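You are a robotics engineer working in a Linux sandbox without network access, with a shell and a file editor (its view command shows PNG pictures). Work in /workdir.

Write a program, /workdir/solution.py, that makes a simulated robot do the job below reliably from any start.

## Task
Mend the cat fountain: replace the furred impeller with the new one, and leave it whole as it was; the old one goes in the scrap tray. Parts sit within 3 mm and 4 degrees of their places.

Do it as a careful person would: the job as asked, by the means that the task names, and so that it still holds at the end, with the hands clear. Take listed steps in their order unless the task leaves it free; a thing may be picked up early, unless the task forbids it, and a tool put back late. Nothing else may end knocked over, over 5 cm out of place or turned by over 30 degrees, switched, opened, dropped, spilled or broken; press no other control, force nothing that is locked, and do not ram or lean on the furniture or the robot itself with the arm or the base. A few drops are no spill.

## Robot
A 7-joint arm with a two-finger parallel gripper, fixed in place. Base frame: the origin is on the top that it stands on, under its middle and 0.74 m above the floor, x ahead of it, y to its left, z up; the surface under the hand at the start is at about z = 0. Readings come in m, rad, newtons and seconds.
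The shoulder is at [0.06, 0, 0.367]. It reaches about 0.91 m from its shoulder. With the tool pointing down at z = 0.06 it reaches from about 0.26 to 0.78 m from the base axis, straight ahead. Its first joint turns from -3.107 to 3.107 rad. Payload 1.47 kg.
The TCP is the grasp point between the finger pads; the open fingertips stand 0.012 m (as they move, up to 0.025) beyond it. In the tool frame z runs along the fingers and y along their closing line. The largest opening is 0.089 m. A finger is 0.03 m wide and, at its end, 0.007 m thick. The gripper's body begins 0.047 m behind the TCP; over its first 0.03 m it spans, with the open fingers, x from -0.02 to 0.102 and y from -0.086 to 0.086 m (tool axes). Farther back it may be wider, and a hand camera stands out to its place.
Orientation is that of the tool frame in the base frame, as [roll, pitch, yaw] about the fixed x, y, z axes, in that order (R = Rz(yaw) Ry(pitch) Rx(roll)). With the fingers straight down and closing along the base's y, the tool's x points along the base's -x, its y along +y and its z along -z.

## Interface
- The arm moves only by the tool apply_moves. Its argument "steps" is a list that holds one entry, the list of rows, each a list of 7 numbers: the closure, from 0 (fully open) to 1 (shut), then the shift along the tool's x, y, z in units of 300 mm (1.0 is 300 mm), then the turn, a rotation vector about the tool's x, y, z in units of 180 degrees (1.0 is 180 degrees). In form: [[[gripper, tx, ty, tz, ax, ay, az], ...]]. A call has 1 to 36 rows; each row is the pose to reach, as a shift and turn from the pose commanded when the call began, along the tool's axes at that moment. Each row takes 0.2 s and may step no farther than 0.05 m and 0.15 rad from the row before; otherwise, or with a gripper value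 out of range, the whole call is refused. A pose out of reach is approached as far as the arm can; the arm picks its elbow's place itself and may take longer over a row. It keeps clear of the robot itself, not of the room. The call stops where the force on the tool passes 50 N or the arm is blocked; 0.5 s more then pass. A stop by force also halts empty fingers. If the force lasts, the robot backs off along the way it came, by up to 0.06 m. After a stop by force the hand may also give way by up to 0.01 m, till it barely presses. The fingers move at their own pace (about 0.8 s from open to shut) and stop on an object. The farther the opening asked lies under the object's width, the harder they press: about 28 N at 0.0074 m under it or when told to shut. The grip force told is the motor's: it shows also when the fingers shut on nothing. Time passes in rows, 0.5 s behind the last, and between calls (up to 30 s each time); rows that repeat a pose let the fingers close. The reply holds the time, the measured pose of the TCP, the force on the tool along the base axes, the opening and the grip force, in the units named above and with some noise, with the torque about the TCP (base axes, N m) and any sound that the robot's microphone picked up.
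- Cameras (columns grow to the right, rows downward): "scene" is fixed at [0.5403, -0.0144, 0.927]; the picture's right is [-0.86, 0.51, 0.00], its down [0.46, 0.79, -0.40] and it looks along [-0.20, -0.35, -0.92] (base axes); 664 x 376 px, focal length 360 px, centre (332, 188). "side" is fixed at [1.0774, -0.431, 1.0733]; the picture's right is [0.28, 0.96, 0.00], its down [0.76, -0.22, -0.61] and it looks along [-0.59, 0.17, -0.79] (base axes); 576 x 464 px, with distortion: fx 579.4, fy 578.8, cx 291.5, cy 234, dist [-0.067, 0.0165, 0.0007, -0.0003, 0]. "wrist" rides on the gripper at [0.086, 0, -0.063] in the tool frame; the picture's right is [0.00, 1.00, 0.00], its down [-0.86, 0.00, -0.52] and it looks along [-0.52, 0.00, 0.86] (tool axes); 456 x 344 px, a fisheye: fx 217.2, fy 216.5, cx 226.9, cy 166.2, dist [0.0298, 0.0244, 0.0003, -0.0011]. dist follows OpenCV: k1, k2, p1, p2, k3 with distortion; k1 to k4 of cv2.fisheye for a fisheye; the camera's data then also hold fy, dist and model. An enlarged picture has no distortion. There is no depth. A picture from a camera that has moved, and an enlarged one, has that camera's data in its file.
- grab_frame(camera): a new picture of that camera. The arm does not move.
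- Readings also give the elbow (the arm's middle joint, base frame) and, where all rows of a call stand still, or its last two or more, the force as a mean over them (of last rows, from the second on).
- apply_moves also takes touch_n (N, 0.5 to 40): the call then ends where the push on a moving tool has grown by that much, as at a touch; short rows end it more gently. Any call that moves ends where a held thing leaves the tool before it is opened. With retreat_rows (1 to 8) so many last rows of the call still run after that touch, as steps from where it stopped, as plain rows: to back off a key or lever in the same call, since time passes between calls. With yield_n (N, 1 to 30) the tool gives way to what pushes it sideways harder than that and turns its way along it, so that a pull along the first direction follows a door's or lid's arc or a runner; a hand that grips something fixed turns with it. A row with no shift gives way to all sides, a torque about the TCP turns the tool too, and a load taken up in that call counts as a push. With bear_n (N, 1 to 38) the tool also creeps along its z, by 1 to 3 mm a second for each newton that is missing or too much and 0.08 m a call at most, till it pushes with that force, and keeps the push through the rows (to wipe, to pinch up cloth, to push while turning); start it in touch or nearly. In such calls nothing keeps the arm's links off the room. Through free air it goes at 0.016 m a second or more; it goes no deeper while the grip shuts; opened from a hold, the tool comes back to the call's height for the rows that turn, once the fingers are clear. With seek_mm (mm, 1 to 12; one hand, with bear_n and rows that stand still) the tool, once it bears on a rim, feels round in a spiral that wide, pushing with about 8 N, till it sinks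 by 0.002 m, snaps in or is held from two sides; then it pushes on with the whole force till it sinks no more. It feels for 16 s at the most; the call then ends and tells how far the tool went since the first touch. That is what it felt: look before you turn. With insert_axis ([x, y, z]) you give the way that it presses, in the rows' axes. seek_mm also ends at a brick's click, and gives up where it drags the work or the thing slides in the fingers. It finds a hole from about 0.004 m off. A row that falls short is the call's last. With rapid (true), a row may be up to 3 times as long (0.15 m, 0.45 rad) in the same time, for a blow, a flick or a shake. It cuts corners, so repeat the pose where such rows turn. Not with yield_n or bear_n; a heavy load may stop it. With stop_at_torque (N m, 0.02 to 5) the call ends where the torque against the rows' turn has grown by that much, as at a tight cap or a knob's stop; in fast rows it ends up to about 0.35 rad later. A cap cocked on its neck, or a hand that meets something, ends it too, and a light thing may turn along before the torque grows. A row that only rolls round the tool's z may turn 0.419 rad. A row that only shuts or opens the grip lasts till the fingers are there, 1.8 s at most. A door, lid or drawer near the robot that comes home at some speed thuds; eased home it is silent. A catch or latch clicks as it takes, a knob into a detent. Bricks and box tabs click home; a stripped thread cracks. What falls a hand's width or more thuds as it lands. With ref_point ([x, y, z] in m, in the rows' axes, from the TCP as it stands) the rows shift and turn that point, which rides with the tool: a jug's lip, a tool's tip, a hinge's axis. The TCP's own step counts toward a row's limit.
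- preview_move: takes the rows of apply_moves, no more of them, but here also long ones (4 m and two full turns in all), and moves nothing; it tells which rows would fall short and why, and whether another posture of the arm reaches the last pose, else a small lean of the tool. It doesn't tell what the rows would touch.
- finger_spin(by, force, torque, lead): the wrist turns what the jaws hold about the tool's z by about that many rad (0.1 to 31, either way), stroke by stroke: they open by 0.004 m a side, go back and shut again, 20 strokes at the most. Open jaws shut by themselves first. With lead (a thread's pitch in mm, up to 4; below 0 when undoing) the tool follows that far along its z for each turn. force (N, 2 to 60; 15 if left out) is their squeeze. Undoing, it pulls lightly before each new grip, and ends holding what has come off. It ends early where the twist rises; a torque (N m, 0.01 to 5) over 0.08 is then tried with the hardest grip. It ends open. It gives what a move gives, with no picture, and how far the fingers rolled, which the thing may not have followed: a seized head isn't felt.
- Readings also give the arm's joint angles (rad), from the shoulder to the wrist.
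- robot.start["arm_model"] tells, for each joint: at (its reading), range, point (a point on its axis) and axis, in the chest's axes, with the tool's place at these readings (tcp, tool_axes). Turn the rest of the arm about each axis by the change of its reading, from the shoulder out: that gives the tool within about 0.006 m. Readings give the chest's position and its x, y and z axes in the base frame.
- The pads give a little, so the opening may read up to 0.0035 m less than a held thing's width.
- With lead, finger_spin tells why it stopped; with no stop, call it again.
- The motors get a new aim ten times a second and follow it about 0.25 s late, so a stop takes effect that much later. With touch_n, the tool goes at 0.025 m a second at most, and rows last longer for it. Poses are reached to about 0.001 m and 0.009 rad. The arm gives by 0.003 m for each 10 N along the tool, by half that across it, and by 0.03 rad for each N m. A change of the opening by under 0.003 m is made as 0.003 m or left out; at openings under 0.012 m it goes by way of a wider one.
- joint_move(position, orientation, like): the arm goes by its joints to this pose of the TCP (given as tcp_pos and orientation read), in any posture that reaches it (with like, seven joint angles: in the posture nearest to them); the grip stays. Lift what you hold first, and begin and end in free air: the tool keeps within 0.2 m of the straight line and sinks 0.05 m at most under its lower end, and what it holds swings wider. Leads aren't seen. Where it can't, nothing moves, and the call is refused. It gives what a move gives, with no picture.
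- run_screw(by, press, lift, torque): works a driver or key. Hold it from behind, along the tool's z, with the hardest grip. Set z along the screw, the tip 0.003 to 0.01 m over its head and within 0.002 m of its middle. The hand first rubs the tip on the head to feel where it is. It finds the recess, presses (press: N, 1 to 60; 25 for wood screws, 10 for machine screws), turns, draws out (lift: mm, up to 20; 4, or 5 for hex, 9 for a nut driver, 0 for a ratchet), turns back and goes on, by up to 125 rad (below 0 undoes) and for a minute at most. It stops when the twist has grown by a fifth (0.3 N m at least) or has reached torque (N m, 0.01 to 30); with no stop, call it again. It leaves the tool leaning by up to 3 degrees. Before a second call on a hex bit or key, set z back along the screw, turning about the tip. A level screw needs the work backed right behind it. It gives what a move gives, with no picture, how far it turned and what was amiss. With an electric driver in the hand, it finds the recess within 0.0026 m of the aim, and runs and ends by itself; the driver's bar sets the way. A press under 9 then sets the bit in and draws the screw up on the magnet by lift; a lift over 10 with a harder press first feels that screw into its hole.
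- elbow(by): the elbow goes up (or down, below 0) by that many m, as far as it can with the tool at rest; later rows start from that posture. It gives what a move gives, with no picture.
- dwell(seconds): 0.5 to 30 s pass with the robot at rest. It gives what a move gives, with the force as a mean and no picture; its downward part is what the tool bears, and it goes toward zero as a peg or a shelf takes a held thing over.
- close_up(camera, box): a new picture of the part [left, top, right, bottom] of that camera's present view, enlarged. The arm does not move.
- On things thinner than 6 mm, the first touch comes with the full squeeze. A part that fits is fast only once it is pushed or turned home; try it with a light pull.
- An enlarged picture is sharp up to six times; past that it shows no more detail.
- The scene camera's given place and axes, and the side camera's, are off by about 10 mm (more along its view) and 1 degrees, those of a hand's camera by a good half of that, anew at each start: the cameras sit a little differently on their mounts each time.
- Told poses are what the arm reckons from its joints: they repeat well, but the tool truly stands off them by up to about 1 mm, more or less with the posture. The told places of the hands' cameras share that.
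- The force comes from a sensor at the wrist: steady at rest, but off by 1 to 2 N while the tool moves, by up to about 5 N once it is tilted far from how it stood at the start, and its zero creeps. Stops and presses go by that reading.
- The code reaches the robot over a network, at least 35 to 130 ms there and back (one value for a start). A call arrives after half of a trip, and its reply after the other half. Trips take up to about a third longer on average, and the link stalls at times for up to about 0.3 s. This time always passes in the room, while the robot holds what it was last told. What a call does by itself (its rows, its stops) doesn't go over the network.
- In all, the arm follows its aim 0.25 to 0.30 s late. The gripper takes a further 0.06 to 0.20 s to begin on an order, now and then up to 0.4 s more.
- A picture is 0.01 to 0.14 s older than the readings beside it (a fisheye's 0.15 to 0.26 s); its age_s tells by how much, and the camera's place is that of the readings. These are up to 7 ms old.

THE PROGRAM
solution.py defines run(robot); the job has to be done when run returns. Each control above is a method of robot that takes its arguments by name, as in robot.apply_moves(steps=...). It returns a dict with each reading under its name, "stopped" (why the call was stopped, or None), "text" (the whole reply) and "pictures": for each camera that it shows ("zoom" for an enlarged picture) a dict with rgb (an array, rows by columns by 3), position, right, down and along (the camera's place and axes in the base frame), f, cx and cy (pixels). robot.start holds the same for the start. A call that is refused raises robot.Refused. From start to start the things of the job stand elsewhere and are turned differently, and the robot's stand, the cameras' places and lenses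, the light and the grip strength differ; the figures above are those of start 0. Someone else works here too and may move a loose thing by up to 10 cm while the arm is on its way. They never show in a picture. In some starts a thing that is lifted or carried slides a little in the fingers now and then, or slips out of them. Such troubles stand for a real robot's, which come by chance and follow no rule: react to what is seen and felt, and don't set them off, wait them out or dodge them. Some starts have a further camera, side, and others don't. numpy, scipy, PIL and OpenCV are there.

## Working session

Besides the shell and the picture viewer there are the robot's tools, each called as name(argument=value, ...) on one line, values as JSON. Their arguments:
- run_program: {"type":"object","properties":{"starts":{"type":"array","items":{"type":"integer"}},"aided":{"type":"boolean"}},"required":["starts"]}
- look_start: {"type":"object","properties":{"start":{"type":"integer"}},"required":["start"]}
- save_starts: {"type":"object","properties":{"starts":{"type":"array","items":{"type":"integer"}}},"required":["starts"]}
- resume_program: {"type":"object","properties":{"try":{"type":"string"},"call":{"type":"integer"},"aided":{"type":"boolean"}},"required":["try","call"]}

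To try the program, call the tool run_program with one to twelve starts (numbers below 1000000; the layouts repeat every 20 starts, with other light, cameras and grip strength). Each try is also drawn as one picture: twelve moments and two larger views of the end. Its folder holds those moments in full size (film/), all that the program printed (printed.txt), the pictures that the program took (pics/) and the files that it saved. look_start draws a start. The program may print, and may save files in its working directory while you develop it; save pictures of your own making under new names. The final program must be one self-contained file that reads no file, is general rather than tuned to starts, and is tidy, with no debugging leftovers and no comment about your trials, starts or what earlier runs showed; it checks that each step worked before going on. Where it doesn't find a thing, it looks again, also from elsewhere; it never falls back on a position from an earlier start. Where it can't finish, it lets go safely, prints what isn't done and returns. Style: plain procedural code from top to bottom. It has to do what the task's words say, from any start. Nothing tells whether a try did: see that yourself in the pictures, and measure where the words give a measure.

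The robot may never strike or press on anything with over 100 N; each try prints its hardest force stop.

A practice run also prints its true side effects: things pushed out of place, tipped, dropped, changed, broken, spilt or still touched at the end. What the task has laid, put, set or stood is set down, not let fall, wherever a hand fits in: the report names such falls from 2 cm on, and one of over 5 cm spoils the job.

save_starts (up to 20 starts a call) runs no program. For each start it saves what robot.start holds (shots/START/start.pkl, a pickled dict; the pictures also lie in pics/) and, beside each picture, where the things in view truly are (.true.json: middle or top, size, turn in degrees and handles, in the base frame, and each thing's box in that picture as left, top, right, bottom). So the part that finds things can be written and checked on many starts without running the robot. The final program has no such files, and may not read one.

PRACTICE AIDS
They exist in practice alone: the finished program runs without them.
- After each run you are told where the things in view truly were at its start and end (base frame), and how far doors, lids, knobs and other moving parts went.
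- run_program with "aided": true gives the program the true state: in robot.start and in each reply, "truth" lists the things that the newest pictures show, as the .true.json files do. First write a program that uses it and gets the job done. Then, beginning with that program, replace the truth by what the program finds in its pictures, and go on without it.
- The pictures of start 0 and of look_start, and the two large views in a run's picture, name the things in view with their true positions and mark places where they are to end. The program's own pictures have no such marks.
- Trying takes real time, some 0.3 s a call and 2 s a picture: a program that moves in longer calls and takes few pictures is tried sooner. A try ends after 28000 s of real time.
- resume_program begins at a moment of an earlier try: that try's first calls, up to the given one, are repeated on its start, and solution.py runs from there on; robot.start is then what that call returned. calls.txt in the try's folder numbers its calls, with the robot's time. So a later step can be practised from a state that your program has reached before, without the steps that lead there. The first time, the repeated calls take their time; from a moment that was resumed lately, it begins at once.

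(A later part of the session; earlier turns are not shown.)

```bash
cd /workdir; cat fin/g_plan.py fin/h_look.py
```

```text
# ---------------------------------------------------------------- planning

def hand_points(width):
    """Points on the outside of the hand, in tool axes."""
    half, end = width / 2, fingertip(width)
    points = []
    for side in (-1, 1):
        for x in (-0.015, 0.0, 0.015):
            points += [(x, side * (half + out), end - back)
                       for out, back in ((0, 0), (0.008, 0), (0.012, 0.025), (0.024, 0.04), (0.034, 0.06))]
            points += [(x * 1.3, side * (half + 0.042), z) for z in (-0.05, -0.08)]
        points += [(x, side * 0.018, z) for x in (0.07, 0.102) for z in (-0.047, -0.08)]
        points += [(x, side * 0.05, z) for x in (-0.038, 0.038) for z in (-0.065, -0.10, -0.14)]
        points += [(-0.062, side * 0.022, z) for z in (-0.09, -0.13)]
    points += [(0.086, 0.0, -0.045), (0.06, 0.0, -0.085), (0.04, 0.0, -0.06), (-0.04, 0.0, -0.06)]
    points += [(0.052 * np.cos(a), 0.052 * np.sin(a), z) for a in np.arange(8) * np.pi / 4 for z in (-0.17, -0.22)]
    return np.array(points)


def part_points(name):
    """Points on the outside of a part, in its own axes."""
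    part = PARTS[name]
    rims = [(part['radius'] * share, 0.0) for share in (0.25, 0.5, 0.75, 1)]
    rims += [(part['radius'], part['body']), (part['width'] / 2, part['height'])]
    return np.vstack([arc(radius, z, count=21)[1:] for radius, z in rims])


def carried(width):
    """Points on the hand and on what it holds, in tool axes."""
    if not arm['held']:
        return hand_points(width)
    foot, R = arm['grasp']
    return np.vstack([hand_points(PARTS[arm['held']]['width']), foot + part_points(arm['held']) @ R.T])


def awkwardness(p, R):
    """Grows as the wrist nears its stop, and as the tool lines up with the forearm. Infinite out of reach."""
    to_wrist, span = wrist_point(p, R) - SHOULDER, stretch(p, R)
    bend = np.arccos(np.clip((span ** 2 + 0.3512 ** 2 - 0.2977 ** 2) / (2 * span * 0.3512), -1, 1))
    dip = np.arcsin(-to_wrist[..., 2] / span) + bend + 0.2226
    out = to_wrist * FLAT / np.linalg.norm(to_wrist * FLAT, axis=-1, keepdims=True)
    forearm = out * np.cos(dip)[..., None] - UP * np.sin(dip)[..., None]
    kink = np.arccos(np.clip(np.sum(forearm * R[..., 2], axis=-1), -1, 1))
    roll = wrap(facing(R) - bearing(p))
    cost = 0.1 * roll ** 2 + 5 * np.maximum(0.35 - kink, 0) + 20 * np.maximum(span - 0.62, 0)
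    return np.where((span > 0.15) & (span < 0.639) & (np.abs(roll) < 2.5), cost, np.inf)


def room(p, R, local, ignore=()):
    """Least distances of points of the tool from the known things and from the clutter, for tool poses in rows."""
    points = p[..., None, :] + local @ np.swapaxes(R, -1, -2)
    wrist = wrist_point(p, R)[..., None, :]
    forearm = wrist + (SHOULDER + 0.25 * UP - wrist) * np.array([[0.0], [0.15], [0.3]])
    return [np.minimum(gap(points).min(axis=-1), gap(forearm).min(axis=-1) - 0.055)
            for gap in (lambda at: things_gap(at, ignore), clutter_gap)]


def ground_cost(p, R, width, floor=0.0):
    lowest = p[..., 2] + (R[..., 2, :] @ hand_points(width).T).min(axis=-1) - floor
    return np.where(lowest > 0.0018, 200 * np.maximum(0.007 - lowest, 0), np.inf)


def pose_cost(p, R, width, ignore):
    """How unwelcome tool poses in rows are, together with the way down to them."""
    p, R = np.broadcast_arrays(p[..., None], R)
    p = p[..., 0]
    cost = np.maximum(awkwardness(p, R), awkwardness(p + 0.06 * UP, R))
    cost += ground_cost(p, R, width, floor_at(p, ignore))
    fine = np.isfinite(cost)
    things, clutter = np.minimum(*(room(p[fine] + rise * UP, R[fine], hand_points(width), ignore) for rise in (0, 0.06)))
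    cost[fine] += np.interp(things, (-0.003, 0.003, 0.02), (20, 1.7, 0), np.inf) + 80 * np.maximum(0.03 - clutter, 0)
    return cost


def tool_for(pose, grasp):
    """The tool poses that hold a part at some poses. grasp is the part's pose in tool axes."""
    R = pose[1] @ grasp[1].T
    return pose[0] - R @ grasp[0], R


def grasps(name):
    """Ways to hold a part, up to a turn about its axis, each with a cost."""
    part, found = PARTS[name], []
    end = fingertip(part['width'])
    for lean in np.arange(-5, 6) * 0.1:
        R = tool_down(0.0, lean)
        tcp = UP * (part['tip'] + 0.015 * abs(np.sin(lean))) - R[:, 2] * end
        found.append((6 * abs(lean) + 8 * max(abs(lean) - 0.2, 0), (-R.T @ tcp, R.T)))
    if 'waist' in part and tilt(where[name][1]) > 0.3:
        for lean, aside, depth in block(np.arange(-24, 24) * np.pi / 24, (-0.009, 0, 0.009), (0.011, 0.007, 0.004)):
            R = tool_down(0.0, lean)
            tcp = UP * part['waist'] - R @ [aside, 0, end - depth + 0.003 * max(-np.cos(lean), 0)]
            if abs(lean) > 0.3:
                found.append((4 + 0.5 * abs(lean) + 40 * abs(aside) - 120 * depth, (-R.T @ tcp, R.T)))
    return found


def on_axis(place):
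    """The things that stand one over the other at a place."""
    return [name for name, (foot, R) in where.items() if apart(foot, place) < 0.012 and upright(name, R)]


def room_for(name, feet, ignore):
    """How much room is left around a part that stands at some places."""
    free = np.min([np.minimum(clutter_gap(feet + z * UP), things_gap(feet + z * UP, ignore))
                   for z in np.arange(0, 0.11, 0.02)], axis=0)
    for foot, size in [*world['avoid'], (where['pump'][0], BASIN_RADIUS), (where['tray'][0], TRAY_INSIDE[0])]:
        free = np.minimum(free, apart(feet, foot) - size)
    return free - PARTS[name]['radius']


def bench_spots(name):
    """Free places for a part on the bench, or on a flat part that is needed later, and their costs."""
    radius, fountain = PARTS[name]['radius'], where['pump'][0]
    cells = np.argwhere(world['inland'] > max(0.8 * radius, 0.05))
    feet, inland = world['corner'] + CELL * np.pad(cells, ((0, 0), (0, 1))), world['inland'][tuple(cells.T)]
    free = room_for(name, feet, [name])
    on_the_way = np.min([clutter_gap(fountain + share * (feet - fountain) + 0.13 * UP)
                         for share in np.linspace(0, 1, 12)], axis=0)
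    costs = (2 * apart(feet, fountain) + 10 * np.maximum(np.abs(radial(feet) - 0.495) - 0.165, 0)
             + 10 * np.maximum(0.1 - inland, 0) + 100 * np.maximum(0.025 - free, 0)
             + 15 * np.maximum(radius + 0.01 - on_the_way, 0))
    if 'waist' in PARTS[name]:
        costs += 15 * np.maximum(0.08 - free, 0)
    usable = np.flatnonzero((free > 0.012) & (radial(feet) < 0.78) & (cells % 2 == 0).all(axis=1))
    best = usable[np.argsort(costs[usable])[:120]]
    feet, costs = list(feet[best]), list(costs[best])
    for below in STACK[STACK.index(name) + 1:-1] if name in STACK[1:] else ():
        foot, R = where[below]
        pile, top = on_axis(foot), foot + PARTS[below]['height'] * UP
        if (below not in seated and upright(below, R) and all(where[other][0][2] <= foot[2] for other in pile)
                and room_for(name, top[None], [name, *pile])[0] > 0.006):
            feet.append(top)
            costs.append(1.6)
    return np.reshape(feet, (-1, 3)), np.array(costs)


def tray_spots():
    foot, R = where['tray']
    local = block(np.linspace(-0.024, 0.024, 5), (-0.01, 0.0, 0.01), [0.0])
    return foot * FLAT + local @ R.T + TRAY_FLOOR * UP, 20 * np.linalg.norm(local, axis=1)


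def resting(name, R):
    """Where a part's foot is when it rests on the origin in a rotation."""
    return -UP * corners_of(name, (np.zeros(3), R))[:, 2].min()


def best_end(name, grasp, R, spots):
    """The cheapest pose for a held part at one of some spots, turned at will about the upright, and its cost."""
    feet, costs = spots
    if not len(feet):
        return np.inf, None
    feet, turns = feet + (resting(name, R) if tilt(R) > 0.1 else 0), rot_z(np.arange(24) * np.pi / 12) @ R
    ignore = [name, *(other for foot in feet if foot[2] > 0.02 and tilt(R) < 0.1 for other in on_axis(foot))]
    width = PARTS[name]['width'] + 0.016
    cost = pose_cost(*tool_for((feet[:, None], turns), grasp), width, ignore) + costs[:, None]
    if 0.3 < tilt(R) < 2.5:    # a lying part is to be gripped again, from the side of its top
        again = rot_z(np.arctan2(-turns[:, 1, 2], -turns[:, 0, 2])) @ tool_down(0.0, 0.8)
        cost += np.minimum(pose_cost(feet[:, None] * FLAT + 0.03 * UP - 0.015 * again[..., 2], again, width, ignore), 8)
    spot, turn = np.unravel_index(cost.argmin(), cost.shape)
    return cost[spot, turn], (feet[spot], turns[turn])


def seat_of(name):
    return where['pump'][0] + PARTS[name]['seat'] * UP


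def opening_for(name):
    """The opening with which the fingers go around a part; a fallen one may lie in a tight place."""
    return PARTS[name]['width'] + (0.01 if tilt(where[name][1]) > 0.8 else 0.02)


def plan(name, goal):
    """How to take a part to its seat, the tray or the bench: the grasp, and the part's pose at the end."""
    part, (foot, R) = PARTS[name], where[name]
    width, fallen = opening_for(name), tilt(R) > 0.3
    spins = np.arange(60) * np.pi / 30 + (np.arctan2(R[2, 1], R[2, 0]) if tilt(R) > 0.1 else 0)
    ribbing = 0.3 * (1 + np.cos(part['ribs'] * (spins + np.pi / 2))) if 'ribs' in part and not fallen else 0
    tilts = [(0.0, 0.0)]
    if fallen and 'waist' in part and goal != 'seat':
        tilts += [(cost * (goal != 'tray'), angle)
                  for cost, angle in ((8.0, -1.4), (8.0, 1.4), (14.0, -2.0), (14.0, 2.0), (30.0, np.pi))]
    options = []
    for cost, grasp in grasps(name):
        tools = tool_for((foot, R @ rot_z(spins)), grasp)
        taking = cost + ribbing + 3 * np.abs(tools[1][:, 2, 1]) + pose_cost(*tools, width, [name, *on_axis(foot)])
        taking += 10 * screened(tools[0] + tools[1] @ CAMERA, middle_of(name, (foot, R)))
        for extra, angle in tilts:
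            tipped = rot([0.0, angle, 0.0])
            least = taking.min() + extra + ground_cost(*tool_for((resting(name, tipped) * (angle != 0), tipped), grasp), width)
            if np.isfinite(least):
                options.append((least, grasp, taking + extra, tipped))
    best = (15.0 if goal == 'seat' else np.inf, None, None, None)
    if goal != 'seat':
        spots = tray_spots() if goal == 'tray' else bench_spots(name)
    for count, (least, grasp, taking, tipped) in enumerate(sorted(options, key=lambda option: option[0])):
        if least > best[0] - 0.3 or (count > 12 and best[1]):
            break
        if goal == 'seat':
            yaws = world['yaw'][name] + np.arange(6) * np.pi / 3 * (name == 'new impeller')
            turns = rot_z(np.add.outer(yaws, spins).ravel())
            cost = pose_cost(*tool_for((seat_of(name), turns), grasp), width, [name, *seated]) + np.tile(taking, 6)
            cost, spin, end = cost.min(), spins[cost.argmin() % 60], (seat_of(name), turns[cost.argmin()])
        else:
            cost, end = best_end(name, grasp, tipped, spots)
            cost, spin = cost + taking.min(), spins[taking.argmin()]
        if cost < best[0]:
            best = (cost, grasp, rot_z(-spin), end)
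    cost, grasp, back, end = best
    if grasp is None:
        return None
    note('plan', name, goal, 'cost %.2f lean %.2f' % (cost, tilt(-grasp[1])), end[0].round(3), 'tilt %.1f' % tilt(end[1]))  #DEBUG
    return (grasp[0], grasp[1] @ back), (end[0], end[1] @ back)


def shun(place):
    """Keep parts off a place for the rest of this step, unless the trouble was only that the part slipped out."""
    if holding() or not arm['held']:
        world['avoid'].append((place, 0.02))


def travel(p, R, width=None):
    """Go up as far as needed, across, and down to a tool pose."""
    start, local, routes = (arm['p'], arm['R']), carried(max(arm['width'], width or 0)), []
    for level in np.arange(min(start[0][2], p[2]), 0.45, 0.01):
        a, b = (within_reach(place * FLAT + max(place[2], level) * UP, turn) for place, turn in (start, (p, R)))
        places, turns = map(np.array, zip(a, *swing(a, b, 30)))
        ground = places[:, 2] + (turns[:, 2] @ local.T).min(axis=1)
        from_ends = np.minimum(apart(places, a[0]), apart(places, b[0]))
        short = 0.0
        for gap, wanted in zip([*room(places, turns, local), ground], (0.016, 0.03, 0.035 if arm['held'] else 0.1)):
            ends = np.maximum(min(gap[0], gap[-1]) - 0.002, 0.005)
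            short += max(np.max(np.minimum(wanted, ends + from_ends) - gap), 0.0)
        routes.append((round(short, 3), level, a, b))
        if short < 0.0005:
            break
    short, level, a, b = min(routes, key=lambda route: route[:2])
    note('travel level %.3f short %.3f' % (level, short))  #DEBUG
    fine = a[0][2] < start[0][2] + 0.001 or move(a[0], rest=0)
    arm['width'] = width or arm['width']
    if b[0][2] < p[2] + 0.001:
        fine = fine and sweep_to(p, R)
    else:
        fine = fine and follow(glide(a, b)) and move(p, rest=2, touch_n=5)
    if not fine:
        shun(p)
        shift_up(0.02, touch_n=10)
        raise Again('the arm did not get through')
    raise_elbow()
    catch_up()
# ---------------------------------------------------------------- looking

def look(around=None):
    """A view from the wrist camera, enlarged if the given points take up little of its picture."""
    tool, box = measured(), None
    if around is not None:
        first = arm['robot'].start
        turn = tool[1] @ Rotation.from_euler('xyz', first['orientation']).as_matrix().T
        camera = dict(first['pictures']['wrist'], tool=tool)
        camera.update({axis: turn @ camera[axis] for axis in ('right', 'down', 'along')},
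                      position=tool[0] + turn @ (camera['position'] - np.array(first['tcp_pos'])))
        pixels, size = project(camera, around), np.array(camera['rgb'].shape[1::-1])
        half = max(np.ptp(pixels, axis=0).max() / 2, 38)
        if half < 115:
            middle = np.clip((pixels.min(axis=0) + pixels.max(axis=0)) / 2, half, size - half)
            box = [*(middle - half).tolist(), *(middle + half).tolist()]
    if box:
        reply = arm['robot'].close_up(camera='wrist', box=box)
    else:
        reply = arm['robot'].grab_frame(camera='wrist')
    store(reply, 'zoom' if box else 'wrist')  #DEBUG
    return make_view(reply['pictures']['zoom' if box else 'wrist'], tool, arm['reply']['grip_width'])


def patch(middle, half, step, heights):
    """A grid of places around one."""
    steps = np.arange(-half, half + step / 2, step)
    return block(middle[0] + steps, middle[1] + steps, heights)


def overview(foot):
    """Views of the bench from high up around the fountain."""
    way, out, views = bearing(foot), min(radial(foot), 0.55), []
    rise()
    for place in ((out, -0.15, 0.4), (out + 0.02, 0.0, 0.45), (out, 0.15, 0.4),
                  (0.3, 0.15, 0.2), (0.26, 0.0, 0.1), (0.3, -0.15, 0.2)):
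        if twisted():
            untwist(way)
        sweep_to(*lookout(way, *place))
        views.append(look())
    return views


def find_fountain():
    """Look over the part of the bench that the scene camera shows. Gives the dish's pose."""
    scene = world['scene']
    way = bearing(np.array(scene['position']) - np.array(scene['along']) * scene['position'][2] / scene['along'][2])
    for aside in (0.0, 0.4, -0.4):
        untwist(way + aside)
        views = [look()]
        places = patch(arm['p'], 0.6, 0.01, [0.079])
        for middle in standing_out('dish', views, places[radial(places) > 0.25], 6):
            pose, support = recognise('dish', views, middle, 0)
            note('fountain', pose[0].round(3), 'sup %.2f' % support)  #DEBUG
            if support > 0.3:
                return pose
    raise Stuck('the fountain was not found')


def survey():
    """Find the fountain, and from it how the wrist camera sits on its mount. Gives views of the bench."""
    for _ in range(3):
        world['mount'] = np.zeros(6)
        foot, R = find_fountain()
        way, near = bearing(foot), []
        p = foot - rot_z(way) @ [max(radial(foot) - 0.66, 0), 0, 0] + 0.115 * UP
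        sweep_to(p + 0.12 * UP, tool_down(way + 2.1))
        for roll in (2.1, 0.7, -0.7, -2.1):
            move(p, tool_down(way + roll), rest=2)
            near.append(look())
        raise_elbow()
        far = overview(foot)
        middle = np.median([recognise('dish', [view], foot + 0.013 * UP, 0)[0][0] for view in near], axis=0)
        dish, spread = (middle * FLAT + PARTS['dish']['seat'] * UP, R), [0.01, 0.01, 0.0002, 0.004, 0.004, 0.1]
        for views, reach in ((near, 0.016), (near, 0.008), (near + far, 0.006), (near + far, 0.004)):
            dish, support = fit('dish', views, dish, spread, reach=reach, mount_spread=1)
        note('CALIB', (world['mount'] * 1000).round(1), 'sup %.2f' % support, off('dish', dish))  #DEBUG
        if support > 0.4:
            seated[:] = ['pump', 'old impeller', *STACK]
            where.update({name: (dish[0] * FLAT + PARTS[name]['seat'] * UP, rot_z(heading(dish[1]))) for name in seated})
            return [make_view(view, view['tool']) for view in far]
    raise Stuck('the fountain is not seen well enough')


def views_of(place, size):
    """Two views of a place, near enough for a thing of that size, from where there is room for the arm."""
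    way, out, views = bearing(place), np.clip(radial(place), 0.3, 0.62), []
    near = SHOULDER * FLAT + rot_z(way) @ [out, 0, place[2] + 0.08 + size]
    slant = rot_z(way) @ rot([0, -np.clip(2.5 * (radial(place) - out), -0.3, 0.45), 0])
    turns = [slant @ tool_down(roll) for roll in (-0.7, 0.7, -2.1, 2.1)]
    if twisted():
        untwist(bearing(where['pump'][0]))
    for R in sorted(turns, key=lambda turn: size < 0.05 and screened(near + turn @ CAMERA, place))[:2]:
        inward = (where['pump'][0] - near) * FLAT
        points = np.array([near + share * inward + rise * UP for share in (0, 0.25, 0.5) for rise in np.arange(12) * 0.02])
        things, clutter = room(points, np.array([R] * len(points)), hand_points(OPENING))
        worth = np.minimum(clutter, 0.03) + 10 * np.minimum(things, 0.025) - 0.1 * np.linalg.norm(points - near, axis=1)
        with suppress(Again):
            travel(points[worth.argmax()], R, OPENING)
        views.append(look(place + block(*[(-size - 0.012, size + 0.012)] * 3)))
    return views


def record(name, pose):
    """Note where a thing is, resting on what is under it. A seated part tells where the whole fountain is."""
    foot, R = pose
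    if name in where:    # of the turns that look alike, take the one nearest to the last
        turn, fold = heading(R.T @ where[name][1]), PARTS[name]['fold']
        R = R @ rot_z(turn - (wrap(turn, 2 * np.pi / fold) if fold else 0))
    where[name], level = (foot, R), upright(name, R)
    if name in seated and abs(foot[2] - PARTS[name]['seat']) < 0.008 and level:
        where.update({other: (foot * FLAT + PARTS[other]['seat'] * UP, rot_z(heading(where[other][1])))
                      for other in seated})
        return
    if name in seated:
        seated.remove(name)
    gap = afloat(name, pose)
    if abs(gap) < 0.008 and (level or name not in DISCS):
        where[name] = foot - gap * UP, rot_z(heading(R)) if level else R


def distractions(name):
    """Convex bodies to mask in a search: parts that lean on a flat one, or whatever an impeller could be taken for."""
    others = {other: pose for other, pose in where.items() if other not in (name, 'pump', 'tray')}
    if name in DISCS:
        return [corners_of(other, pose) for other, pose in others.items()
                if not upright(other, pose[1]) and other not in DISCS[DISCS.index(name):]]
    return [foot + drum(*((PARTS[other]['width'] / 2, z) for z in (0, PARTS[other]['height']))) @ R.T
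            for other, (foot, R) in others.items() if 'impeller' in name]


def search(name, views=None):
    """Find a thing anywhere on the bench, however it lies."""
    part, fountain = PARTS[name], where['pump'][0]
    last = middle_of(name, where[name]) if name in where else fountain
    standing = name in ('pump', 'tray')
    most_tilt = 0 if standing else 1.3 if name in DISCS else np.pi
    heights = part['height'] / 2 + np.arange(0, 0.001 if standing else 0.1, 0.012)
    for attempt in range(3):
        places = patch(last, 0.55 if views or attempt else 0.25, 0.005, heights)
        places, hidden = places[on_bench(places)], [*ROBOT, world['leaflet'], *distractions(name)]
        views = views or (overview(fountain) if attempt else views_of(last * FLAT, 0.13))
        if name in where and attempt != 1:
            places = places[clutter_gap(places) > 0.01]
            hidden += known_bodies(name)[1:] if name in DISCS else []
        spots = standing_out(name, [without(view, hidden) for view in views], places, 4)
        best = (None, 0.0)
        for middle in [last * FLAT + 0.03 * UP] * (name in DISCS and not attempt) + spots:
            close = [without(view, distractions(name)) for view in views_of(middle, part['radius'] + 0.01)]
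            best = max(best, recognise(name, close, middle, most_tilt), key=lambda result: result[1])
            note('search', name, middle.round(3), 'best %.2f' % best[1], best[0] and off(name, best[0]))  #DEBUG
            if best[1] > 0.65:
                break
        if best[1] > 0.45:
            return record(name, best[0])
        views = None
    raise Stuck(f'the {name} was not found')


def held_pose():
    p, R = measured()
    return p + R @ arm['grasp'][0], R @ arm['grasp'][1]


def pieces_of(name, pose):
    return [pose[0] + corners @ pose[1].T for _, corners in SHAPES[name]]


def confirm(name, view=None):
    """Measure a thing where it is thought to be, and the riser if the thing is on it. Gives how far off it was."""
    foot, R = where[name]
    view = view or look(surroundings(name, where[name]))
    if arm['held']:
        view = without(view, pieces_of(arm['held'], held_pose()))
    above = [piece for other in on_axis(foot) if where[other][0][2] > foot[2] + 0.005 and name != 'tray'
             for piece in pieces_of(other, where[other])]
    spread = [0.008, 0.008, 0.0004, 0.01, 0.01, 0.3] if upright(name, R) else [0.002, 0.002, 0.002, 0.05, 0.05, 0.1]
    pose, support = refit(name, [without(view, above)], (foot, R), spread, R)
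    note('confirm', name, 'sup %.2f' % support, 'moved', ((pose[0] - foot) * 1000).round(1), off(name, pose))  #DEBUG
    if support < 0.45:
        raise Again(name)
    record(name, pose)
    if name in seated and name in DISCS:
        riser, support = fit('riser', [view], (seat_of('riser'), np.eye(3)), [0.002, 0.002, 0, 0, 0, 0], reach=0.003)
        note('riser sup %.2f' % support, ((riser[0] - seat_of('riser')) * 1000).round(1), off('cover', (riser[0] - 0.073 * UP, riser[1])))  #DEBUG
        if support > 0.45 and apart(riser[0], seat_of('riser')) < 0.0018:
            where['pump'] = riser[0] * FLAT, riser[1]
    return np.linalg.norm(middle_of(name, pose) - middle_of(name, (foot, R)))


def surroundings(name, pose):
    """Points around a thing, with a margin."""
    corners = corners_of(name, pose)[::5]
    return np.vstack([corners + shift for shift in 0.01 * np.vstack([np.eye(3), -np.eye(3)])])
```

```bash
cd /workdir; cat fin/i_job.py fin/z_debug.py
```

```text
# ---------------------------------------------------------------- handling

def top_near(place):
    """Height of the highest thing that a part at a place has to be lifted off or lowered onto."""
    tops = [corners_of(name, pose)[:, 2].max() for name, pose in where.items()
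            if apart(pose[0], place) < PARTS[name]['radius'] + 0.02]
    return max(tops + [BASIN_HEIGHT if apart(place, where['pump'][0]) < BASIN_RADIUS + 0.03 else 0.0])


def over(p, R, place, local):
    """A place straight over p at which some points of the tool clear what stands at a place."""
    return p + UP * max(top_near(place) + 0.012 - (p + local @ R.T)[:, 2].min(), 0.0)


def let_go():
    """Open the fingers and lift them clear."""
    name = arm['held']
    where[name], arm['held'] = held_pose(), None
    set_fingers(PARTS[name]['width'] + 0.016)
    back = arm['p'] - 0.03 * arm['R'][:, 2]
    move(back, rest=0)
    move(over(back, arm['R'], where[name][0], hand_points(arm['width'])), rest=2)


def choose(name, goal):
    """A grasp and an end pose for a part, and their goal: the bench, if it needs a new grip on the way to its own."""
    choice = plan(name, goal)
    if goal != 'bench' and (not choice or (goal == 'seat' and tilt(-choice[0][1]) > 0.35 and not world['regripped'])):
        detour = plan(name, 'bench')
        if detour:
            return *detour, 'bench'
    if choice:
        return *choice, goal
    if not world['avoid']:
        raise Stuck(f'there is no way to move the {name}')
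    world['avoid'].clear()
    return choose(name, goal)


def approach(name, goal):
    """Bring the open fingers around a part. Gives the pose that it is to end in, and the goal it can go to."""
    width = opening_for(name)
    for _ in range(4):
        (grasp, end, goal), before = choose(name, goal), where[name]
        p, R = tool_for(before, grasp)
        travel(over(p - 0.03 * R[:, 2], R, before[0], hand_points(width)), R, width)
        shift = confirm(name)
        turn = before[1].T @ where[name][1]
        if shift < 0.006 and tilt(turn) < 0.1 and (abs(heading(turn)) < 0.1 or 'ribs' not in PARTS[name]):
            break
    waist = np.array([0, 0, PARTS[name].get('waist', 0.0)])
    p = p + where[name][0] + where[name][1] @ waist - before[0] - before[1] @ waist
    try:
        if not (move(p - 0.03 * R[:, 2], R, touch_n=4, rest=0) and move(p - 0.002 * R[:, 2], R, touch_n=4, rest=0)):
            raise Again(name)
        settle(p, R)
        if confirm(name) > 0.005:
            raise Again(name)
    except Again:
        move(over(arm['p'] + 0.03 * UP, arm['R'], where[name][0], hand_points(width)), touch_n=10)
        raise
    turn = heading(before[1].T @ where[name][1])
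    return (end[0], end[1] if goal == 'seat' else end[1] @ rot_z(turn)), goal


def pick_up(name):
    """Grip the part between the fingers and lift it clear."""
    part, place = PARTS[name], where[name][0]
    set_fingers(part['width'] - 0.012)
    p, R = measured()
    foot, turn = where.pop(name)
    waist = R.T @ (foot + turn[:, 2] * part.get('waist', 0.0) - p)
    arm.update(held=name, grasp=(R.T @ (foot - p) - [0, waist[1], 0], R.T @ turn))
    if not holding() or abs(arm['reply']['grip_width'] - part['width']) > 0.005:
        let_go()
        raise Again(name)
    if name in seated:
        world['yaw'].setdefault(name, heading(turn))
        seated.remove(name)
        for _ in range(8 if name == 'cover' else 0):
            if not shift_up(0.001, rest=2) or heard('pop'):
                break
    if not move(over(arm['p'] + 0.015 * UP, R, place, carried(arm['width'])), touch_n=8) and holding():
        move(p, step=0.01, touch_n=8)
        let_go()
        raise Again(name)


def check_grasp(view):
    """See how the part sits between the fingers now."""
    name, (p, R), guess = arm['held'], measured(), held_pose()
    best = (guess, 0.45)
    for pitch, slide, _ in block((0.0, -0.2, 0.2, -0.4, 0.4), (0.0, 0.007, 0.014), [0]):
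        turn = rot(R[:, 1] * pitch)
        seed = p + turn @ (guess[0] - p) - slide * UP, turn @ guess[1]
        best = max(best, refit(name, [view], seed, [0.001, 0.001, 0.003, 0.02, 0.1, 0.1], R), key=lambda result: result[1])
        if best[1] > 0.58:
            break
    pose, support = best  #DEBUG
    note('in hand', name, 'sup %.2f' % support, 'slid', (R.T @ (middle_of(name, pose) - middle_of(name, guess)) * 1000).round(1), np.degrees(R.T @ Rotation.from_matrix(pose[1] @ guess[1].T).as_rotvec()).round(1), off(name, pose))  #DEBUG
    arm['grasp'] = R.T @ (best[0][0] - p), R.T @ best[0][1]


def height_over(p):
    return measured()[0][2] - p[2]


def lower(p):
    """Go down till the part touches, which it should at p. False if it meets nothing."""
    return not ((height_over(p) < 0.006 or move(p + 0.005 * UP, touch_n=4, rest=0))
                and move(p - 0.015 * UP, touch_n=2.5, step=0.0012))


def ease_in(p):
    """Get the part past a rim that it has met on its way down to p: by a firmer push, or by feeling for the way."""
    for _ in range(4):
        if height_over(p) < 0.002 or not holding():
            break
        note('PUSH from %.4f' % height_over(p))  #DEBUG
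        if not shift_up(-0.005, touch_n=7, step=0.0012):
            break
        lower(p)
    if height_over(p) > 0.004 and holding():
        note('SEEK from %.4f' % height_over(p))  #DEBUG
        press(6, seek_mm=3)
    ease_off()


def press(newtons, **options):
    follow([(arm['p'], arm['R'])] * 5, bear_n=newtons, insert_axis=(-arm['R'][2]).tolist(), **options)
    arm['p'], arm['R'] = measured()


def ease_off():
    """Back off till the hand hardly pushes."""
    for _ in range(8):
        push = force()
        if np.linalg.norm(push) < 2.5:
            break
        move(arm['p'] + push * [0.0001, 0.0001, 0.0003], rest=2)


def snap_home():
    """Press the cover on, harder and harder, till it snaps."""
    for newtons in (8, 14, 20, 26, 32, 38):
        press(newtons)
        if heard('snap'):
            ease_off()
            return True
    ease_off()
    return False


def put_down(end, goal):
    """Carry the held part over its place, lower it till it rests there, and let go."""
    name = arm['held']
    base = {'bench': None, 'tray': 'tray', 'seat': 'pump' if name == 'cover' else seated[-1]}[goal]
    in_sight = base and name not in DISCS
    p, R = tool_for(end, arm['grasp'])
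    travel(over(p + 0.012 * UP, R, end[0], carried(arm['width'])) + 0.01 * UP, R)
    for attempt in range(2):
        if not holding():
            break
        view = look(np.vstack([surroundings(name, held_pose()), surroundings(base, where[base]) if base else end[0]]))
        check_grasp(view)
        if in_sight:
            offset = end[0] - where[base][0]
            confirm(base, view)
            end = where[base][0] + offset, end[1]
        p, R = tool_for(end, arm['grasp'])
        hover = over(p + 0.012 * UP, R, end[0], carried(arm['width']))
        settle(hover, R)
        touched = lower(p)
        if touched and goal == 'seat':
            ease_in(p)
        note('SET', name, goal, '%.4f' % height_over(p))  #DEBUG
        down = touched and height_over(p) < (0.004 if goal == 'seat' else 0.006 + 0.014 * attempt)
        if down and holding() and ((name, goal) != ('cover', 'seat') or snap_home()):
            let_go()
            where[name] = where[name][0] * FLAT + end[0][2] * UP, end[1]
            if goal == 'seat':
                seated.append(name)
            return
        move(hover, step=0.01, rest=2, touch_n=10)
    shun(end[0])
    raise Again(base or name)


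def put_aside():
    """Set the held part down wherever there is room for it, upright unless it is held lying."""
    name, R = arm['held'], held_pose()[1]
    _, end = best_end(name, arm['grasp'], R if tilt(R) > 0.8 else np.eye(3), bench_spots(name))
    if end is None:
        raise Stuck(f'there is no room for the {name}')
    put_down(end, 'bench')


def arrived(name, goal):
    foot, R = where[name]
    if goal == 'seat':
        return name in seated
    if goal == 'tray':
        across = (middle_of(name, where[name]) - where['tray'][0]) @ where['tray'][1]
        return np.all(np.abs(across) < [*(TRAY_INSIDE - 0.004), 0.024])
    piled = any(abs(where[other][0][2] + PARTS[other]['height'] - foot[2]) < 0.003 for other in on_axis(foot))
    return upright(name, R) and apart(foot, where['pump'][0]) > BASIN_RADIUS and (foot[2] < 0.004 or piled)


def askew(name):
    """Whether a seated part with a pattern is turned otherwise than it was at first."""
    return name in seated and name in STACK[1:] and abs(wrap(heading(where[name][1]) - world['yaw'][name])) > 0.05


def recover(name, trouble):
    """After a mishap: empty the hand, and find again the part and whatever else was not where it should be."""
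    if holding():
        put_aside()
    if arm['held']:
        where[name], arm['held'] = held_pose(), None
    if trouble not in PARTS:
        untwist(bearing(where['pump'][0]))
    if trouble in PARTS and trouble != name:
        search(trouble)
    else:
        search(name)


def bring(name, goal):
    """Take a part to the bench, the tray or its seat, and see that it is there."""
    trouble, suspects, world['regripped'] = None, [], False
    for attempt in range(12):
        try:
            if trouble:
                recover(name, trouble)
                trouble = None
            if arrived(name, goal) and not (goal == 'seat' and attempt < 2 and askew(name)):
                return
            while suspects:    # it did not come to rest on these, so they may have been moved
                with suppress(Stuck):
                    search(suspects.pop())
            if twisted():
                untwist(bearing(where['pump'][0]))
            end, next_goal = approach(name, goal)
            pick_up(name)
            if not holding():
                raise Again(name)
            pile = on_axis(end[0]) if next_goal == 'bench' else []
            put_down(end, next_goal)
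            suspects, world['regripped'] = sorted(pile, key=lambda below: where[below][0][2]), True
            shun(end[0])
            confirm(name)
        except Again as mishap:
            trouble = name if arm['held'] and not holding() else str(mishap)
            note('AGAIN', name, goal, trouble)  #DEBUG
    raise Stuck(f'the {name} does not get to the {goal}')


def empty_hand():
    """Put down what the hand still holds: on a free place, or else on whatever is under it."""
    try:
        if holding():
            put_aside()
    except (Stuck, Again):
        if holding():
            shift_up(-arm['p'][2], touch_n=3)
            let_go()


def run(robot):
    arm.update(robot=robot, reply=robot.start, width=OPENING, held=None)
    arm['p'], arm['R'] = measured()
    world.update(yaw={}, avoid=[], scene=make_view(robot.start['pictures']['scene']))
    where.clear()
    steps = [*((name, 'bench') for name in STACK[::-1]), ('old impeller', 'tray'),
             *((name, 'seat') for name in ('new impeller', *STACK))]
    try:
        views = survey()
        map_bench(views)
        search('tray', views)
        search('new impeller', views)
        map_bench(views)
        for name in ('dish', 'filter'):    # the spout must leave room for these
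            world['avoid'] += [(foot, PARTS[name]['radius']) for foot in bench_spots(name)[0][:1]]
        while steps:
            bring(*steps[0])
            note('DONE', *steps[0], off(steps[0][0], where[steps[0][0]]))  #DEBUG
            world['avoid'].clear()
            world['yaw']['new impeller'] = world['yaw'].get('old impeller')
            steps.pop(0)
    except (Stuck, Again) as reason:
        print(f'Stopped: {reason}. Not done:', ', '.join(f'{name} to the {goal}' for name, goal in steps))
        empty_hand()
    rise()
    finish()  #DEBUG


def dbg(*a):
    with open('log.txt','a') as f: print(*a,file=f)


def note(*a):
    dbg('[%.1f #%d]' % (arm['reply']['t'], DBG['shots'] - 1), *a)


def log(r):
    extra = [l for l in r['text'].split('\n') if l.split(':')[0] not in ('t','tcp_pos','orientation','ft_force','wrist_torque','grip_width','finger_force','joint angles','elbow','chest position','chest axes','mean force') and not l.startswith(('joints allow','stopped in'))]
    dbg('   .', r['t'], r['tcp_pos'], 'F', r.get('mean force', r['ft_force']), 'w', r['grip_width'], r['finger_force'], 'q', np.round(r['joint angles'], 1).tolist(), (r['stopped'] or '')[:60], *extra)


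TRUE_NAMES = {'flower spout': 'spout', 'drinking dish': 'dish', 'carbon filter': 'filter', 'filter carrier': 'carrier', 'pump cover': 'cover', 'furred impeller': 'old impeller', 'new impeller': 'new impeller', 'fountain basin': 'basin'}
TRUTH = {}
DBG = dict(shots=0, seen=[])


def store(r, key):
    import pickle
    DBG['seen'] = []
    for t in (arm['robot'].start.get('truth', []) if not TRUTH else []) + r.get('truth', []):
        TRUTH[TRUE_NAMES.get(t['name'], t['name'])] = t; DBG['seen'].append(TRUE_NAMES.get(t['name'], t['name']))
    pic = dict(r['pictures'][key]); pic['rgb'] = cv2.imencode('.png', pic['rgb'])[1]
    with open('shots.pkl', 'ab') as f:
        pickle.dump(dict(tag=key, pic=pic, truth=dict(TRUTH), seen=DBG['seen'], tool=measured(), w=arm['reply']['grip_width'], t=arm['reply']['t'], held=arm.get('held'), where=dict(where), mount=world['mount'].copy()), f)
    DBG['shots'] += 1


def off(name, pose):
    key = {'pump': 'basin', 'tray': 'scrap tray'}.get(name, name)
    if key not in TRUTH: return ''
    t = TRUTH[key]; c = middle_of(name, pose) - t['centre']
    if name == 'pump': c[2] = pose[0][2]
    fold = PARTS[name].get('ribs', PARTS[name]['fold'])
    y = np.degrees(wrap(heading(pose[1]) - np.radians(t['yaw'] + 18 * (name == 'spout')), 2 * np.pi / max(fold, 1))) if fold else 0
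    return 'ERR%s [%.1f %.1f %.1f] yaw %.0f tilt %.0f/%s' % ('' if key in DBG['seen'] else '?', *(c * 1000), y, np.degrees(tilt(pose[1])), t.get('tilt'))


def finish():
    import pickle
    pickle.dump(dict(world), open('world.pkl', 'wb'))
    L = open('log.txt').read()
    print('t %.0f' % arm['reply']['t'], {k: L.count(k) for k in ('AGAIN', 'PUSH', 'SEEK', 'left the tool', 'search', 'JOINT MOVE', 'leant', 'robot\'s body') if k in L})
```

```bash
cd /workdir; cat fin/f_bench.py fin/c_shapes.py
```

```text
# ---------------------------------------------------------------- the bench

def colours(view):
    """Brightness, warmth and greenness of a view's pixels."""
    return cv2.GaussianBlur(view['log'], (0, 0), 1.2) @ np.float32([[0, 0.6, -1], [1, 0.4, 1], [0, -1, 0]])


def glaring(view):
    """Mask of the pixels that are too bright to tell their colour."""
    return np.all(cv2.blur(view['rgb'], (3, 3)) > [246, 212, 150], axis=2) & (view['open'] > 0)


def wood_colour(views, places):
    """Lines for the warmth and greenness of the bench by its brightness, from places that are mostly bare."""
    seen = []
    for view in views:
        pixels = project(view, places)
        pixels = np.round(pixels[sample(view['open'] * ~glaring(view), pixels, 0) > 0]).astype(int)
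        seen.append(colours(view)[pixels[:, 1], pixels[:, 0]])
    seen = np.vstack(seen)
    light = np.stack([np.ones(len(seen)), seen[:, 0]], axis=1)
    miss = seen[:, 1:] - np.median(seen[:, 1:], axis=0)
    for tolerance in (0.08, 0.06, 0.05, 0.04):
        near = np.abs(miss).max(axis=1) < tolerance
        lines = np.linalg.lstsq(light[near], seen[near, 1:], rcond=None)[0]
        miss = seen[:, 1:] - light @ lines
    return lines


def bare_wood(view, lines):
    """Mask of the pixels that show the bare bench."""
    colour, unknown = colours(view), (view['open'] == 0) | glaring(view)
    warm, green = np.moveaxis(colour[..., 1:] - lines[0] - colour[..., :1] * lines[1], -1, 0)
    shade = np.clip(np.percentile(colour[..., 0], 70) - colour[..., 0], 0, 1)
    likely = ((warm > -0.035 - 0.6 * shade * abs(lines[1, 0])) & (warm < 0.12 + 0.2 * shade)
              & (np.abs(green) < 0.04 + 0.04 * shade))
    labels = np.where(likely, cv2.GC_PR_FGD, cv2.GC_PR_BGD).astype(np.uint8)
    labels[unknown | (np.abs(green) > 0.15) | (warm < -0.25)] = cv2.GC_BGD
    layers = np.dstack([colour[..., 0] * 60 - 120, warm * 400 + 128, green * 400 + 128]) * ~unknown[..., None]
    if np.sum(labels == cv2.GC_PR_FGD) > 100:
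        cv2.grabCut(np.clip(layers, 0, 255).astype(np.uint8), labels, None, np.zeros((1, 65)), np.zeros((1, 65)), 2,
                    cv2.GC_INIT_WITH_MASK)
    return labels == cv2.GC_PR_FGD


def find_front(cells, evidence, R):
    """How far places lie behind the bench's front edge: the straight step in each camera's evidence for bench top."""
    best = (-np.inf, None)
    for turn in rot_z(np.arange(-0.6, 0.6, 0.01)) @ R:
        ahead = (cells - where['pump'][0]) @ turn[:, 0]
        rows, score = np.clip(np.round(ahead / CELL).astype(int), 0, 60).ravel(), 0
        for votes, weight in zip(evidence, (2, 1)):
            total, count = (np.convolve(np.bincount(rows, layer.ravel(), 61), np.ones(4), 'valid')[1:-1]
                            for layer in (votes, votes != 0))
            mean = total / (count + 1)
            score = score + weight * (mean[:-4] - mean[4:]) * np.minimum(count[:-4], count[4:])
        if score.max() > best[0]:
            best = score.max(), (score.argmax() + 5) * CELL - ahead
    return best[1]


def through_wood(views, bare, known, cells):
    """Where some view shows bare wood or glare through the cells, and the views' vote for bench top under them."""
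    lines, free, votes = wood_colour(views, bare), np.zeros(GRID, bool), []
    for view in views:
        pixels, wood = project(view, cells), np.uint8(bare_wood(view, lines) | glaring(view))
        wood = cv2.morphologyEx(wood, cv2.MORPH_CLOSE, np.ones((2, 2)))
        free |= sample(cv2.erode(wood, np.ones((3, 3))), pixels, 0) > 0
        votes.append(sample((2.0 * wood - 1) * without(view, known)['open'], pixels[:, :, 0], 0))
    return free, np.sum(votes, axis=0) / np.maximum(np.count_nonzero(votes, axis=0), 1)


def find_leaflet(views, foot):
    """The pose of the leaflet's lower edge: where a leaning board of its size shows the same print in all views."""
    points, prints = block(*[np.arange(-0.55, 0.55, 0.007)] * 2, np.arange(0.025, 0.25, 0.007)), []
    for view in views:
        grey = view['log'][..., 1]
        detail = np.tanh(15 * (cv2.GaussianBlur(grey, (0, 0), 1.2) - cv2.GaussianBlur(grey, (0, 0), 2.4)))
        prints.append(sample(detail * cv2.erode(view['open'], np.ones((7, 7))), project(view, foot + points), 0))
    agreement = np.sum(prints, axis=0) ** 2 - np.sum(np.square(prints), axis=0)
    strong = (np.abs(agreement) > 1) & (radial(foot + points) > 0.2)
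    points, agreement = points[strong], np.sign(agreement[strong]) * np.abs(agreement[strong]) ** 0.5
    best, step = (0.2, None), 0.005
    for R in rot_z(np.arange(0, 2 * np.pi, 0.015)):
        x, y, z = (points @ R).T
        row, column = np.round(np.array([x + z * LEAFLET_SLOPE, y]) / step).astype(int) + 200
        votes = np.bincount(row * 400 + column, agreement, 400 ** 2).reshape(400, 400)[:185]
        sharp = np.tanh((cv2.blur(votes, (3, 3)) - cv2.blur(votes, (3, 11))) / 8)
        score = cv2.blur(sharp, (round(LEAFLET_WIDTH / step) + 3, 1))
        if score.max() > best[0]:
            row, column = np.unravel_index(score.argmax(), score.shape)
            best = score.max(), (foot + R @ [(row - 200) * step, (column - 200) * step, 0], R)
    if best[1] is None:
        raise Stuck('the leaflet was not found')
    return best[1]


def known_bodies(but=None):
    """The basin and the things whose places are known, as convex bodies."""
    basin = where['pump'][0] + drum((BASIN_RADIUS + 0.005, 0), (BASIN_RADIUS + 0.005, 0.08))
    return [basin, *(corners_of(name, pose) for name, pose in where.items() if name != but)]


def map_bench(views):
    """Map the bench top, and the clutter on it: a place is free where some view shows wood or leaflet through it."""
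    foot = where['pump'][0]
    corner = (foot - CELL * (np.array(GRID) // 2)) * FLAT
    cells = corner + CELL * np.moveaxis(np.indices(GRID), 0, -1)
    known = ROBOT + known_bodies()
    edge, R = find_leaflet([without(view, known) for view in views], foot)
    face = edge + np.array([[-z * LEAFLET_SLOPE, y, z] for z in (0, LEAFLET_HEIGHT)
                            for y in np.linspace(-1, 1, 9) * (LEAFLET_WIDTH / 2 + 0.005)]) @ R.T
    x, y, z = np.moveaxis((cells - edge) @ R, -1, 0)
    ahead, beside = x + z * LEAFLET_SLOPE, np.abs(y) - LEAFLET_WIDTH / 2
    bare = np.vstack([foot * FLAT + arc(radius, 0.0, count=150) for radius in (0.12, 0.135, 0.15, 0.17)]
                     + [edge + block(np.linspace(-0.15, 0.03, 20), (-0.27, -0.25, 0.25, 0.27), [0]) @ R.T])
    masked, pixels = [without(view, [face]) for view in views], [project(view, cells) for view in views]
    free, evidence = through_wood(masked, bare, known, cells)
    _, scene_evidence = through_wood([without(world['scene'], [face])], bare, known, cells)
    from_front = find_front(cells[:, :, 0], (evidence, scene_evidence), R)
    for view, rest, at in zip(views, masked, pixels):
        free |= (sample(view['open'] - rest['open'], at, 0) > 0) & (ahead > 0)
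    patches, _ = ndimage.label(ndimage.binary_opening(free[..., 0] & (from_front > 0) & (from_front < BENCH_DEPTH)))
    top = np.zeros(GRID[:2], np.uint8)
    paint(top, np.argwhere(patches == 1 + np.bincount(patches.ravel())[1:].argmax())[:, ::-1], 1)
    inland = ndimage.distance_transform_edt(top) * CELL

    # Things stand where they hide the bench top from two views or more; they block the room under them.
    seen, hiding = np.zeros(GRID, int), np.zeros(GRID, int)
    for view, at in zip(masked, pixels):
        shown, eye = sample(without(view, known)['open'], at, 0), view['position']
        behind = eye + (cells - eye) * (eye[2] / (eye[2] - cells[..., 2:]))
        seen += shown
        hiding += shown * (sample(inland, (behind - corner)[..., 1::-1] / CELL, 0) > 0.015)
    solid = ndimage.binary_opening(~free & (hiding > 1) & ((beside > 0.04) | (ahead > 0.07)), np.ones((2, 2, 2)))
    pieces, _ = ndimage.label(
        ~free & (seen > 0) & (ndimage.distance_transform_edt(~solid.any(axis=2)) * CELL < 0.04)[..., None])
    blocked = np.isin(pieces, pieces[..., :10][solid[..., :10]])
    blocked = np.logical_or.accumulate(blocked[..., ::-1], axis=2)[..., ::-1] | (radial(cells) < 0.08)

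    # The leaflet leans back towards the wall, which runs along the bench's edge and has a sill.
    blocked |= (ahead < 0.006) & (x > -0.24) & (beside < 0.012)
    blocked = np.pad(blocked, ((0, 0), (0, 0), (0, 8))) | (from_front > BENCH_DEPTH - 0.06)[..., None]
    distance = ndimage.distance_transform_edt(~blocked) - ndimage.distance_transform_edt(blocked)
    world.update(corner=corner, inland=inland, leaflet=face, clutter=(distance - np.sign(distance) / 2) * CELL)


def on_bench(points):
    """Which points lie over the bench top and within the arm's reach."""
    inland = sample(world['inland'], (points - world['corner'])[..., 1::-1] / CELL, 0)
    return (inland > 0) & (radial(points) > 0.16) & (radial(points) < 0.85)


def floor_at(points, ignore=()):
    """Height of what a thing would rest on at some points: the bench, the basin, the pump, the tray or a flat part."""
    from_axis = apart(points, where['pump'][0])
    floors = [BASIN_FLOOR * (from_axis < BASIN_BORE), PARTS['new impeller']['seat'] * (from_axis < 0.005)]
    for name, (foot, R) in where.items():
        if name == 'tray' and name not in ignore:
            floors.append(TRAY_FLOOR * np.all(np.abs((points - foot) @ R[:, :2]) < TRAY_INSIDE, axis=-1))
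        elif name in DISCS and name not in ignore and tilt(R) < 0.1:
            floors.append((foot[2] + PARTS[name]['floor']) * (apart(points, foot) < PARTS[name]['radius']))
    return np.max(floors, axis=0)


def clutter_gap(points):
    """Distance of points from what stands about on the bench."""
    return ndimage.map_coordinates(world['clutter'], np.moveaxis((points - world['corner']) / CELL, -1, 0),
                                   order=1, mode='nearest')


def things_gap(points, ignore=()):
    """Distance of points from the robot's stand, the basin, the tray and the parts."""
    gaps = [joint_gap(*np.moveaxis(np.maximum(STAND_LOW - points, points - STAND_HIGH), -1, 0)),
            cylinder_gap(points, where['pump'], BASIN_RADIUS + 0.002, BASIN_HEIGHT, BASIN_BORE)]
    for name, pose in where.items():
        part = PARTS[name]
        if name == 'tray':
            across = np.abs((points - pose[0]) @ pose[1][:, :2])
            wall = np.maximum((across - TRAY_OUTSIDE).max(axis=-1), (TRAY_INSIDE - across).min(axis=-1))
            gaps.append(joint_gap(wall, points[..., 2] - part['height']))
        elif name not in ignore:
            gaps += [cylinder_gap(points, pose, part['radius'], part['body']),
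                     cylinder_gap(points, pose, part['width'] / 2, part['height'])]
    return np.min(gaps, axis=0)
# ---------------------------------------------------------------- shapes

def arc(radius, z, start=0.0, end=2 * np.pi, count=49):
    angles = np.linspace(start, end, count)
    return np.stack([radius * np.cos(angles), radius * np.sin(angles), np.full(count, z)], axis=1)


def drum(*rims):
    """The convex body between some (radius, height) rims."""
    return np.vstack([arc(radius, z)[:-1] for radius, z in rims])


def block(xs, ys, zs):
    return np.stack(np.meshgrid(xs, ys, zs, indexing='ij'), axis=-1).reshape(-1, 3).astype(float)


def repeat(shade, piece, fold):
    return [(shade, piece @ rot_z(k * 2 * np.pi / fold).T) for k in range(fold)]


def impeller_shape(stem_shade, vane_tops):
    vanes = [(2, block((0, 0.0107), (-0.0008, 0.0008), (0.0169, top)) @ rot_z(k * np.pi / 3).T)
             for k, top in enumerate(vane_tops)]
    return [(stem_shade, drum((0.0072, 0.001), (0.0072, 0.0147))), (2, drum((0.0109, 0.0147), (0.0109, 0.0169))),
            (2, drum((0.0031, 0.0169), (0.0031, 0.0276))), *vanes]


PETAL = np.vstack([block([0.0211], (-0.0053, 0.0053), (0.021, 0.0301)), block([0.024], [0], (0.021, 0.0301))])
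FILTER_PAD = np.vstack([arc(0.0625, 0.009, 0.015, np.pi / 3 - 0.015, 9), [0.0016, 0.0009, 0.009]])

# Each thing as convex pieces from the foot up: (shade, corners). A higher shade has more of its tint.
SHAPES = {
    'spout': [(1, drum((0.0138, 0.0005), (0.0138, 0.021))), (1, drum((0.0218, 0.021), (0.0218, 0.0301))),
              *repeat(1, PETAL, 10), (1, drum((0.0065, 0.029), (0.0065, 0.031)))],
    'dish': [(1, drum((0.09, 0.006), (0.09, 0.014))), *repeat(0, arc(0.0024, 0.01, count=13) + [0.072, 0, 0], 18),
             (1, drum((0.0245, 0.01), (0.0245, 0.026)))],
    'filter': [(1, drum((0.0664, 0.009))), *repeat(0, FILTER_PAD, 6), (1, drum((0.0195, 0.009), (0.0195, 0.022)))],
    'carrier': [(1, drum((0.0778, 0.0126))), *repeat(2, block((0.0303, 0.0701), (-0.00125, 0.00125), [0.0035]), 24),
                (1, drum((0.0135, 0.0035), (0.0135, 0.03)))],
    'cover': [(1, drum((0.0258, 0), (0.0258, 0.027), (0.0247, 0.0283))),
              (1, drum((0.0078, 0.028), (0.0078, 0.0878), (0.0068, 0.0893)))],
    'old impeller': impeller_shape(2, (0.0276, 0.0276, 0.02) * 2),
    'new impeller': impeller_shape(1, (0.0276,) * 6),
    'pump': [(1, drum((0.0266, 0.0054), (0.0266, 0.02))), (1, drum((0.0222, 0.02), (0.0222, 0.027))),
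             (2, drum((0.0082, 0.027)))],
    'riser': [(1, drum((0.0078, 0), (0.0078, 0.0148), (0.0068, 0.0163)))],
    'tray': [(1, np.vstack([block((-0.054, 0.054), (-0.033, 0.033), (0, 0.022)),
                            block((-0.048, 0.048), (-0.039, 0.039), (0, 0.022))]))],
}
PLAIN = {'dish': SHAPES['dish'][:1], 'carrier': SHAPES['carrier'][:1],
         'filter': [SHAPES['filter'][0], (0, drum((0.0625, 0.009))), SHAPES['filter'][-1]]}
ROBOT = [block(*zip(STAND_LOW - 0.01, STAND_HIGH + 0.01)), SHOULDER * FLAT + drum((0.08, 0), (0.08, 0.35))]


def corners_of(name, pose):
    return pose[0] + np.vstack([corners for _, corners in SHAPES[name]]) @ pose[1].T


def middle_of(name, pose):
    return pose[0] + pose[1][:, 2] * PARTS[name]['height'] / 2


def hand_shape(width):
    """The fingers, their links and the palm as convex pieces in tool axes, drawn a little too large."""
    half, end = width / 2, fingertip(width)
    pieces = [block((-0.016, 0.016), (half - 0.0008, half + 0.008), (end + 0.0005, end - 0.05)),
              block((-0.016, 0.016), (half, half + 0.014), (end - 0.019, end - 0.05)),
              np.vstack([block((-0.018, 0.018), (half + 0.002, half + 0.024), (end - 0.04, end - 0.05)),
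                         block((-0.018, 0.018), (0.004, 0.03), [-0.085])]),
              np.vstack([block((-0.014, 0.014), (half + 0.02, half + 0.044), (end - 0.06, end - 0.07)),
                         block((-0.014, 0.014), (0.03, 0.05), [-0.10])])]
    palm = block((-0.04, 0.04), (-0.055, 0.055), (-0.064, -0.09))
    return [piece * [1, side, 1] for piece in pieces for side in (-1, 1)] + [palm]
```

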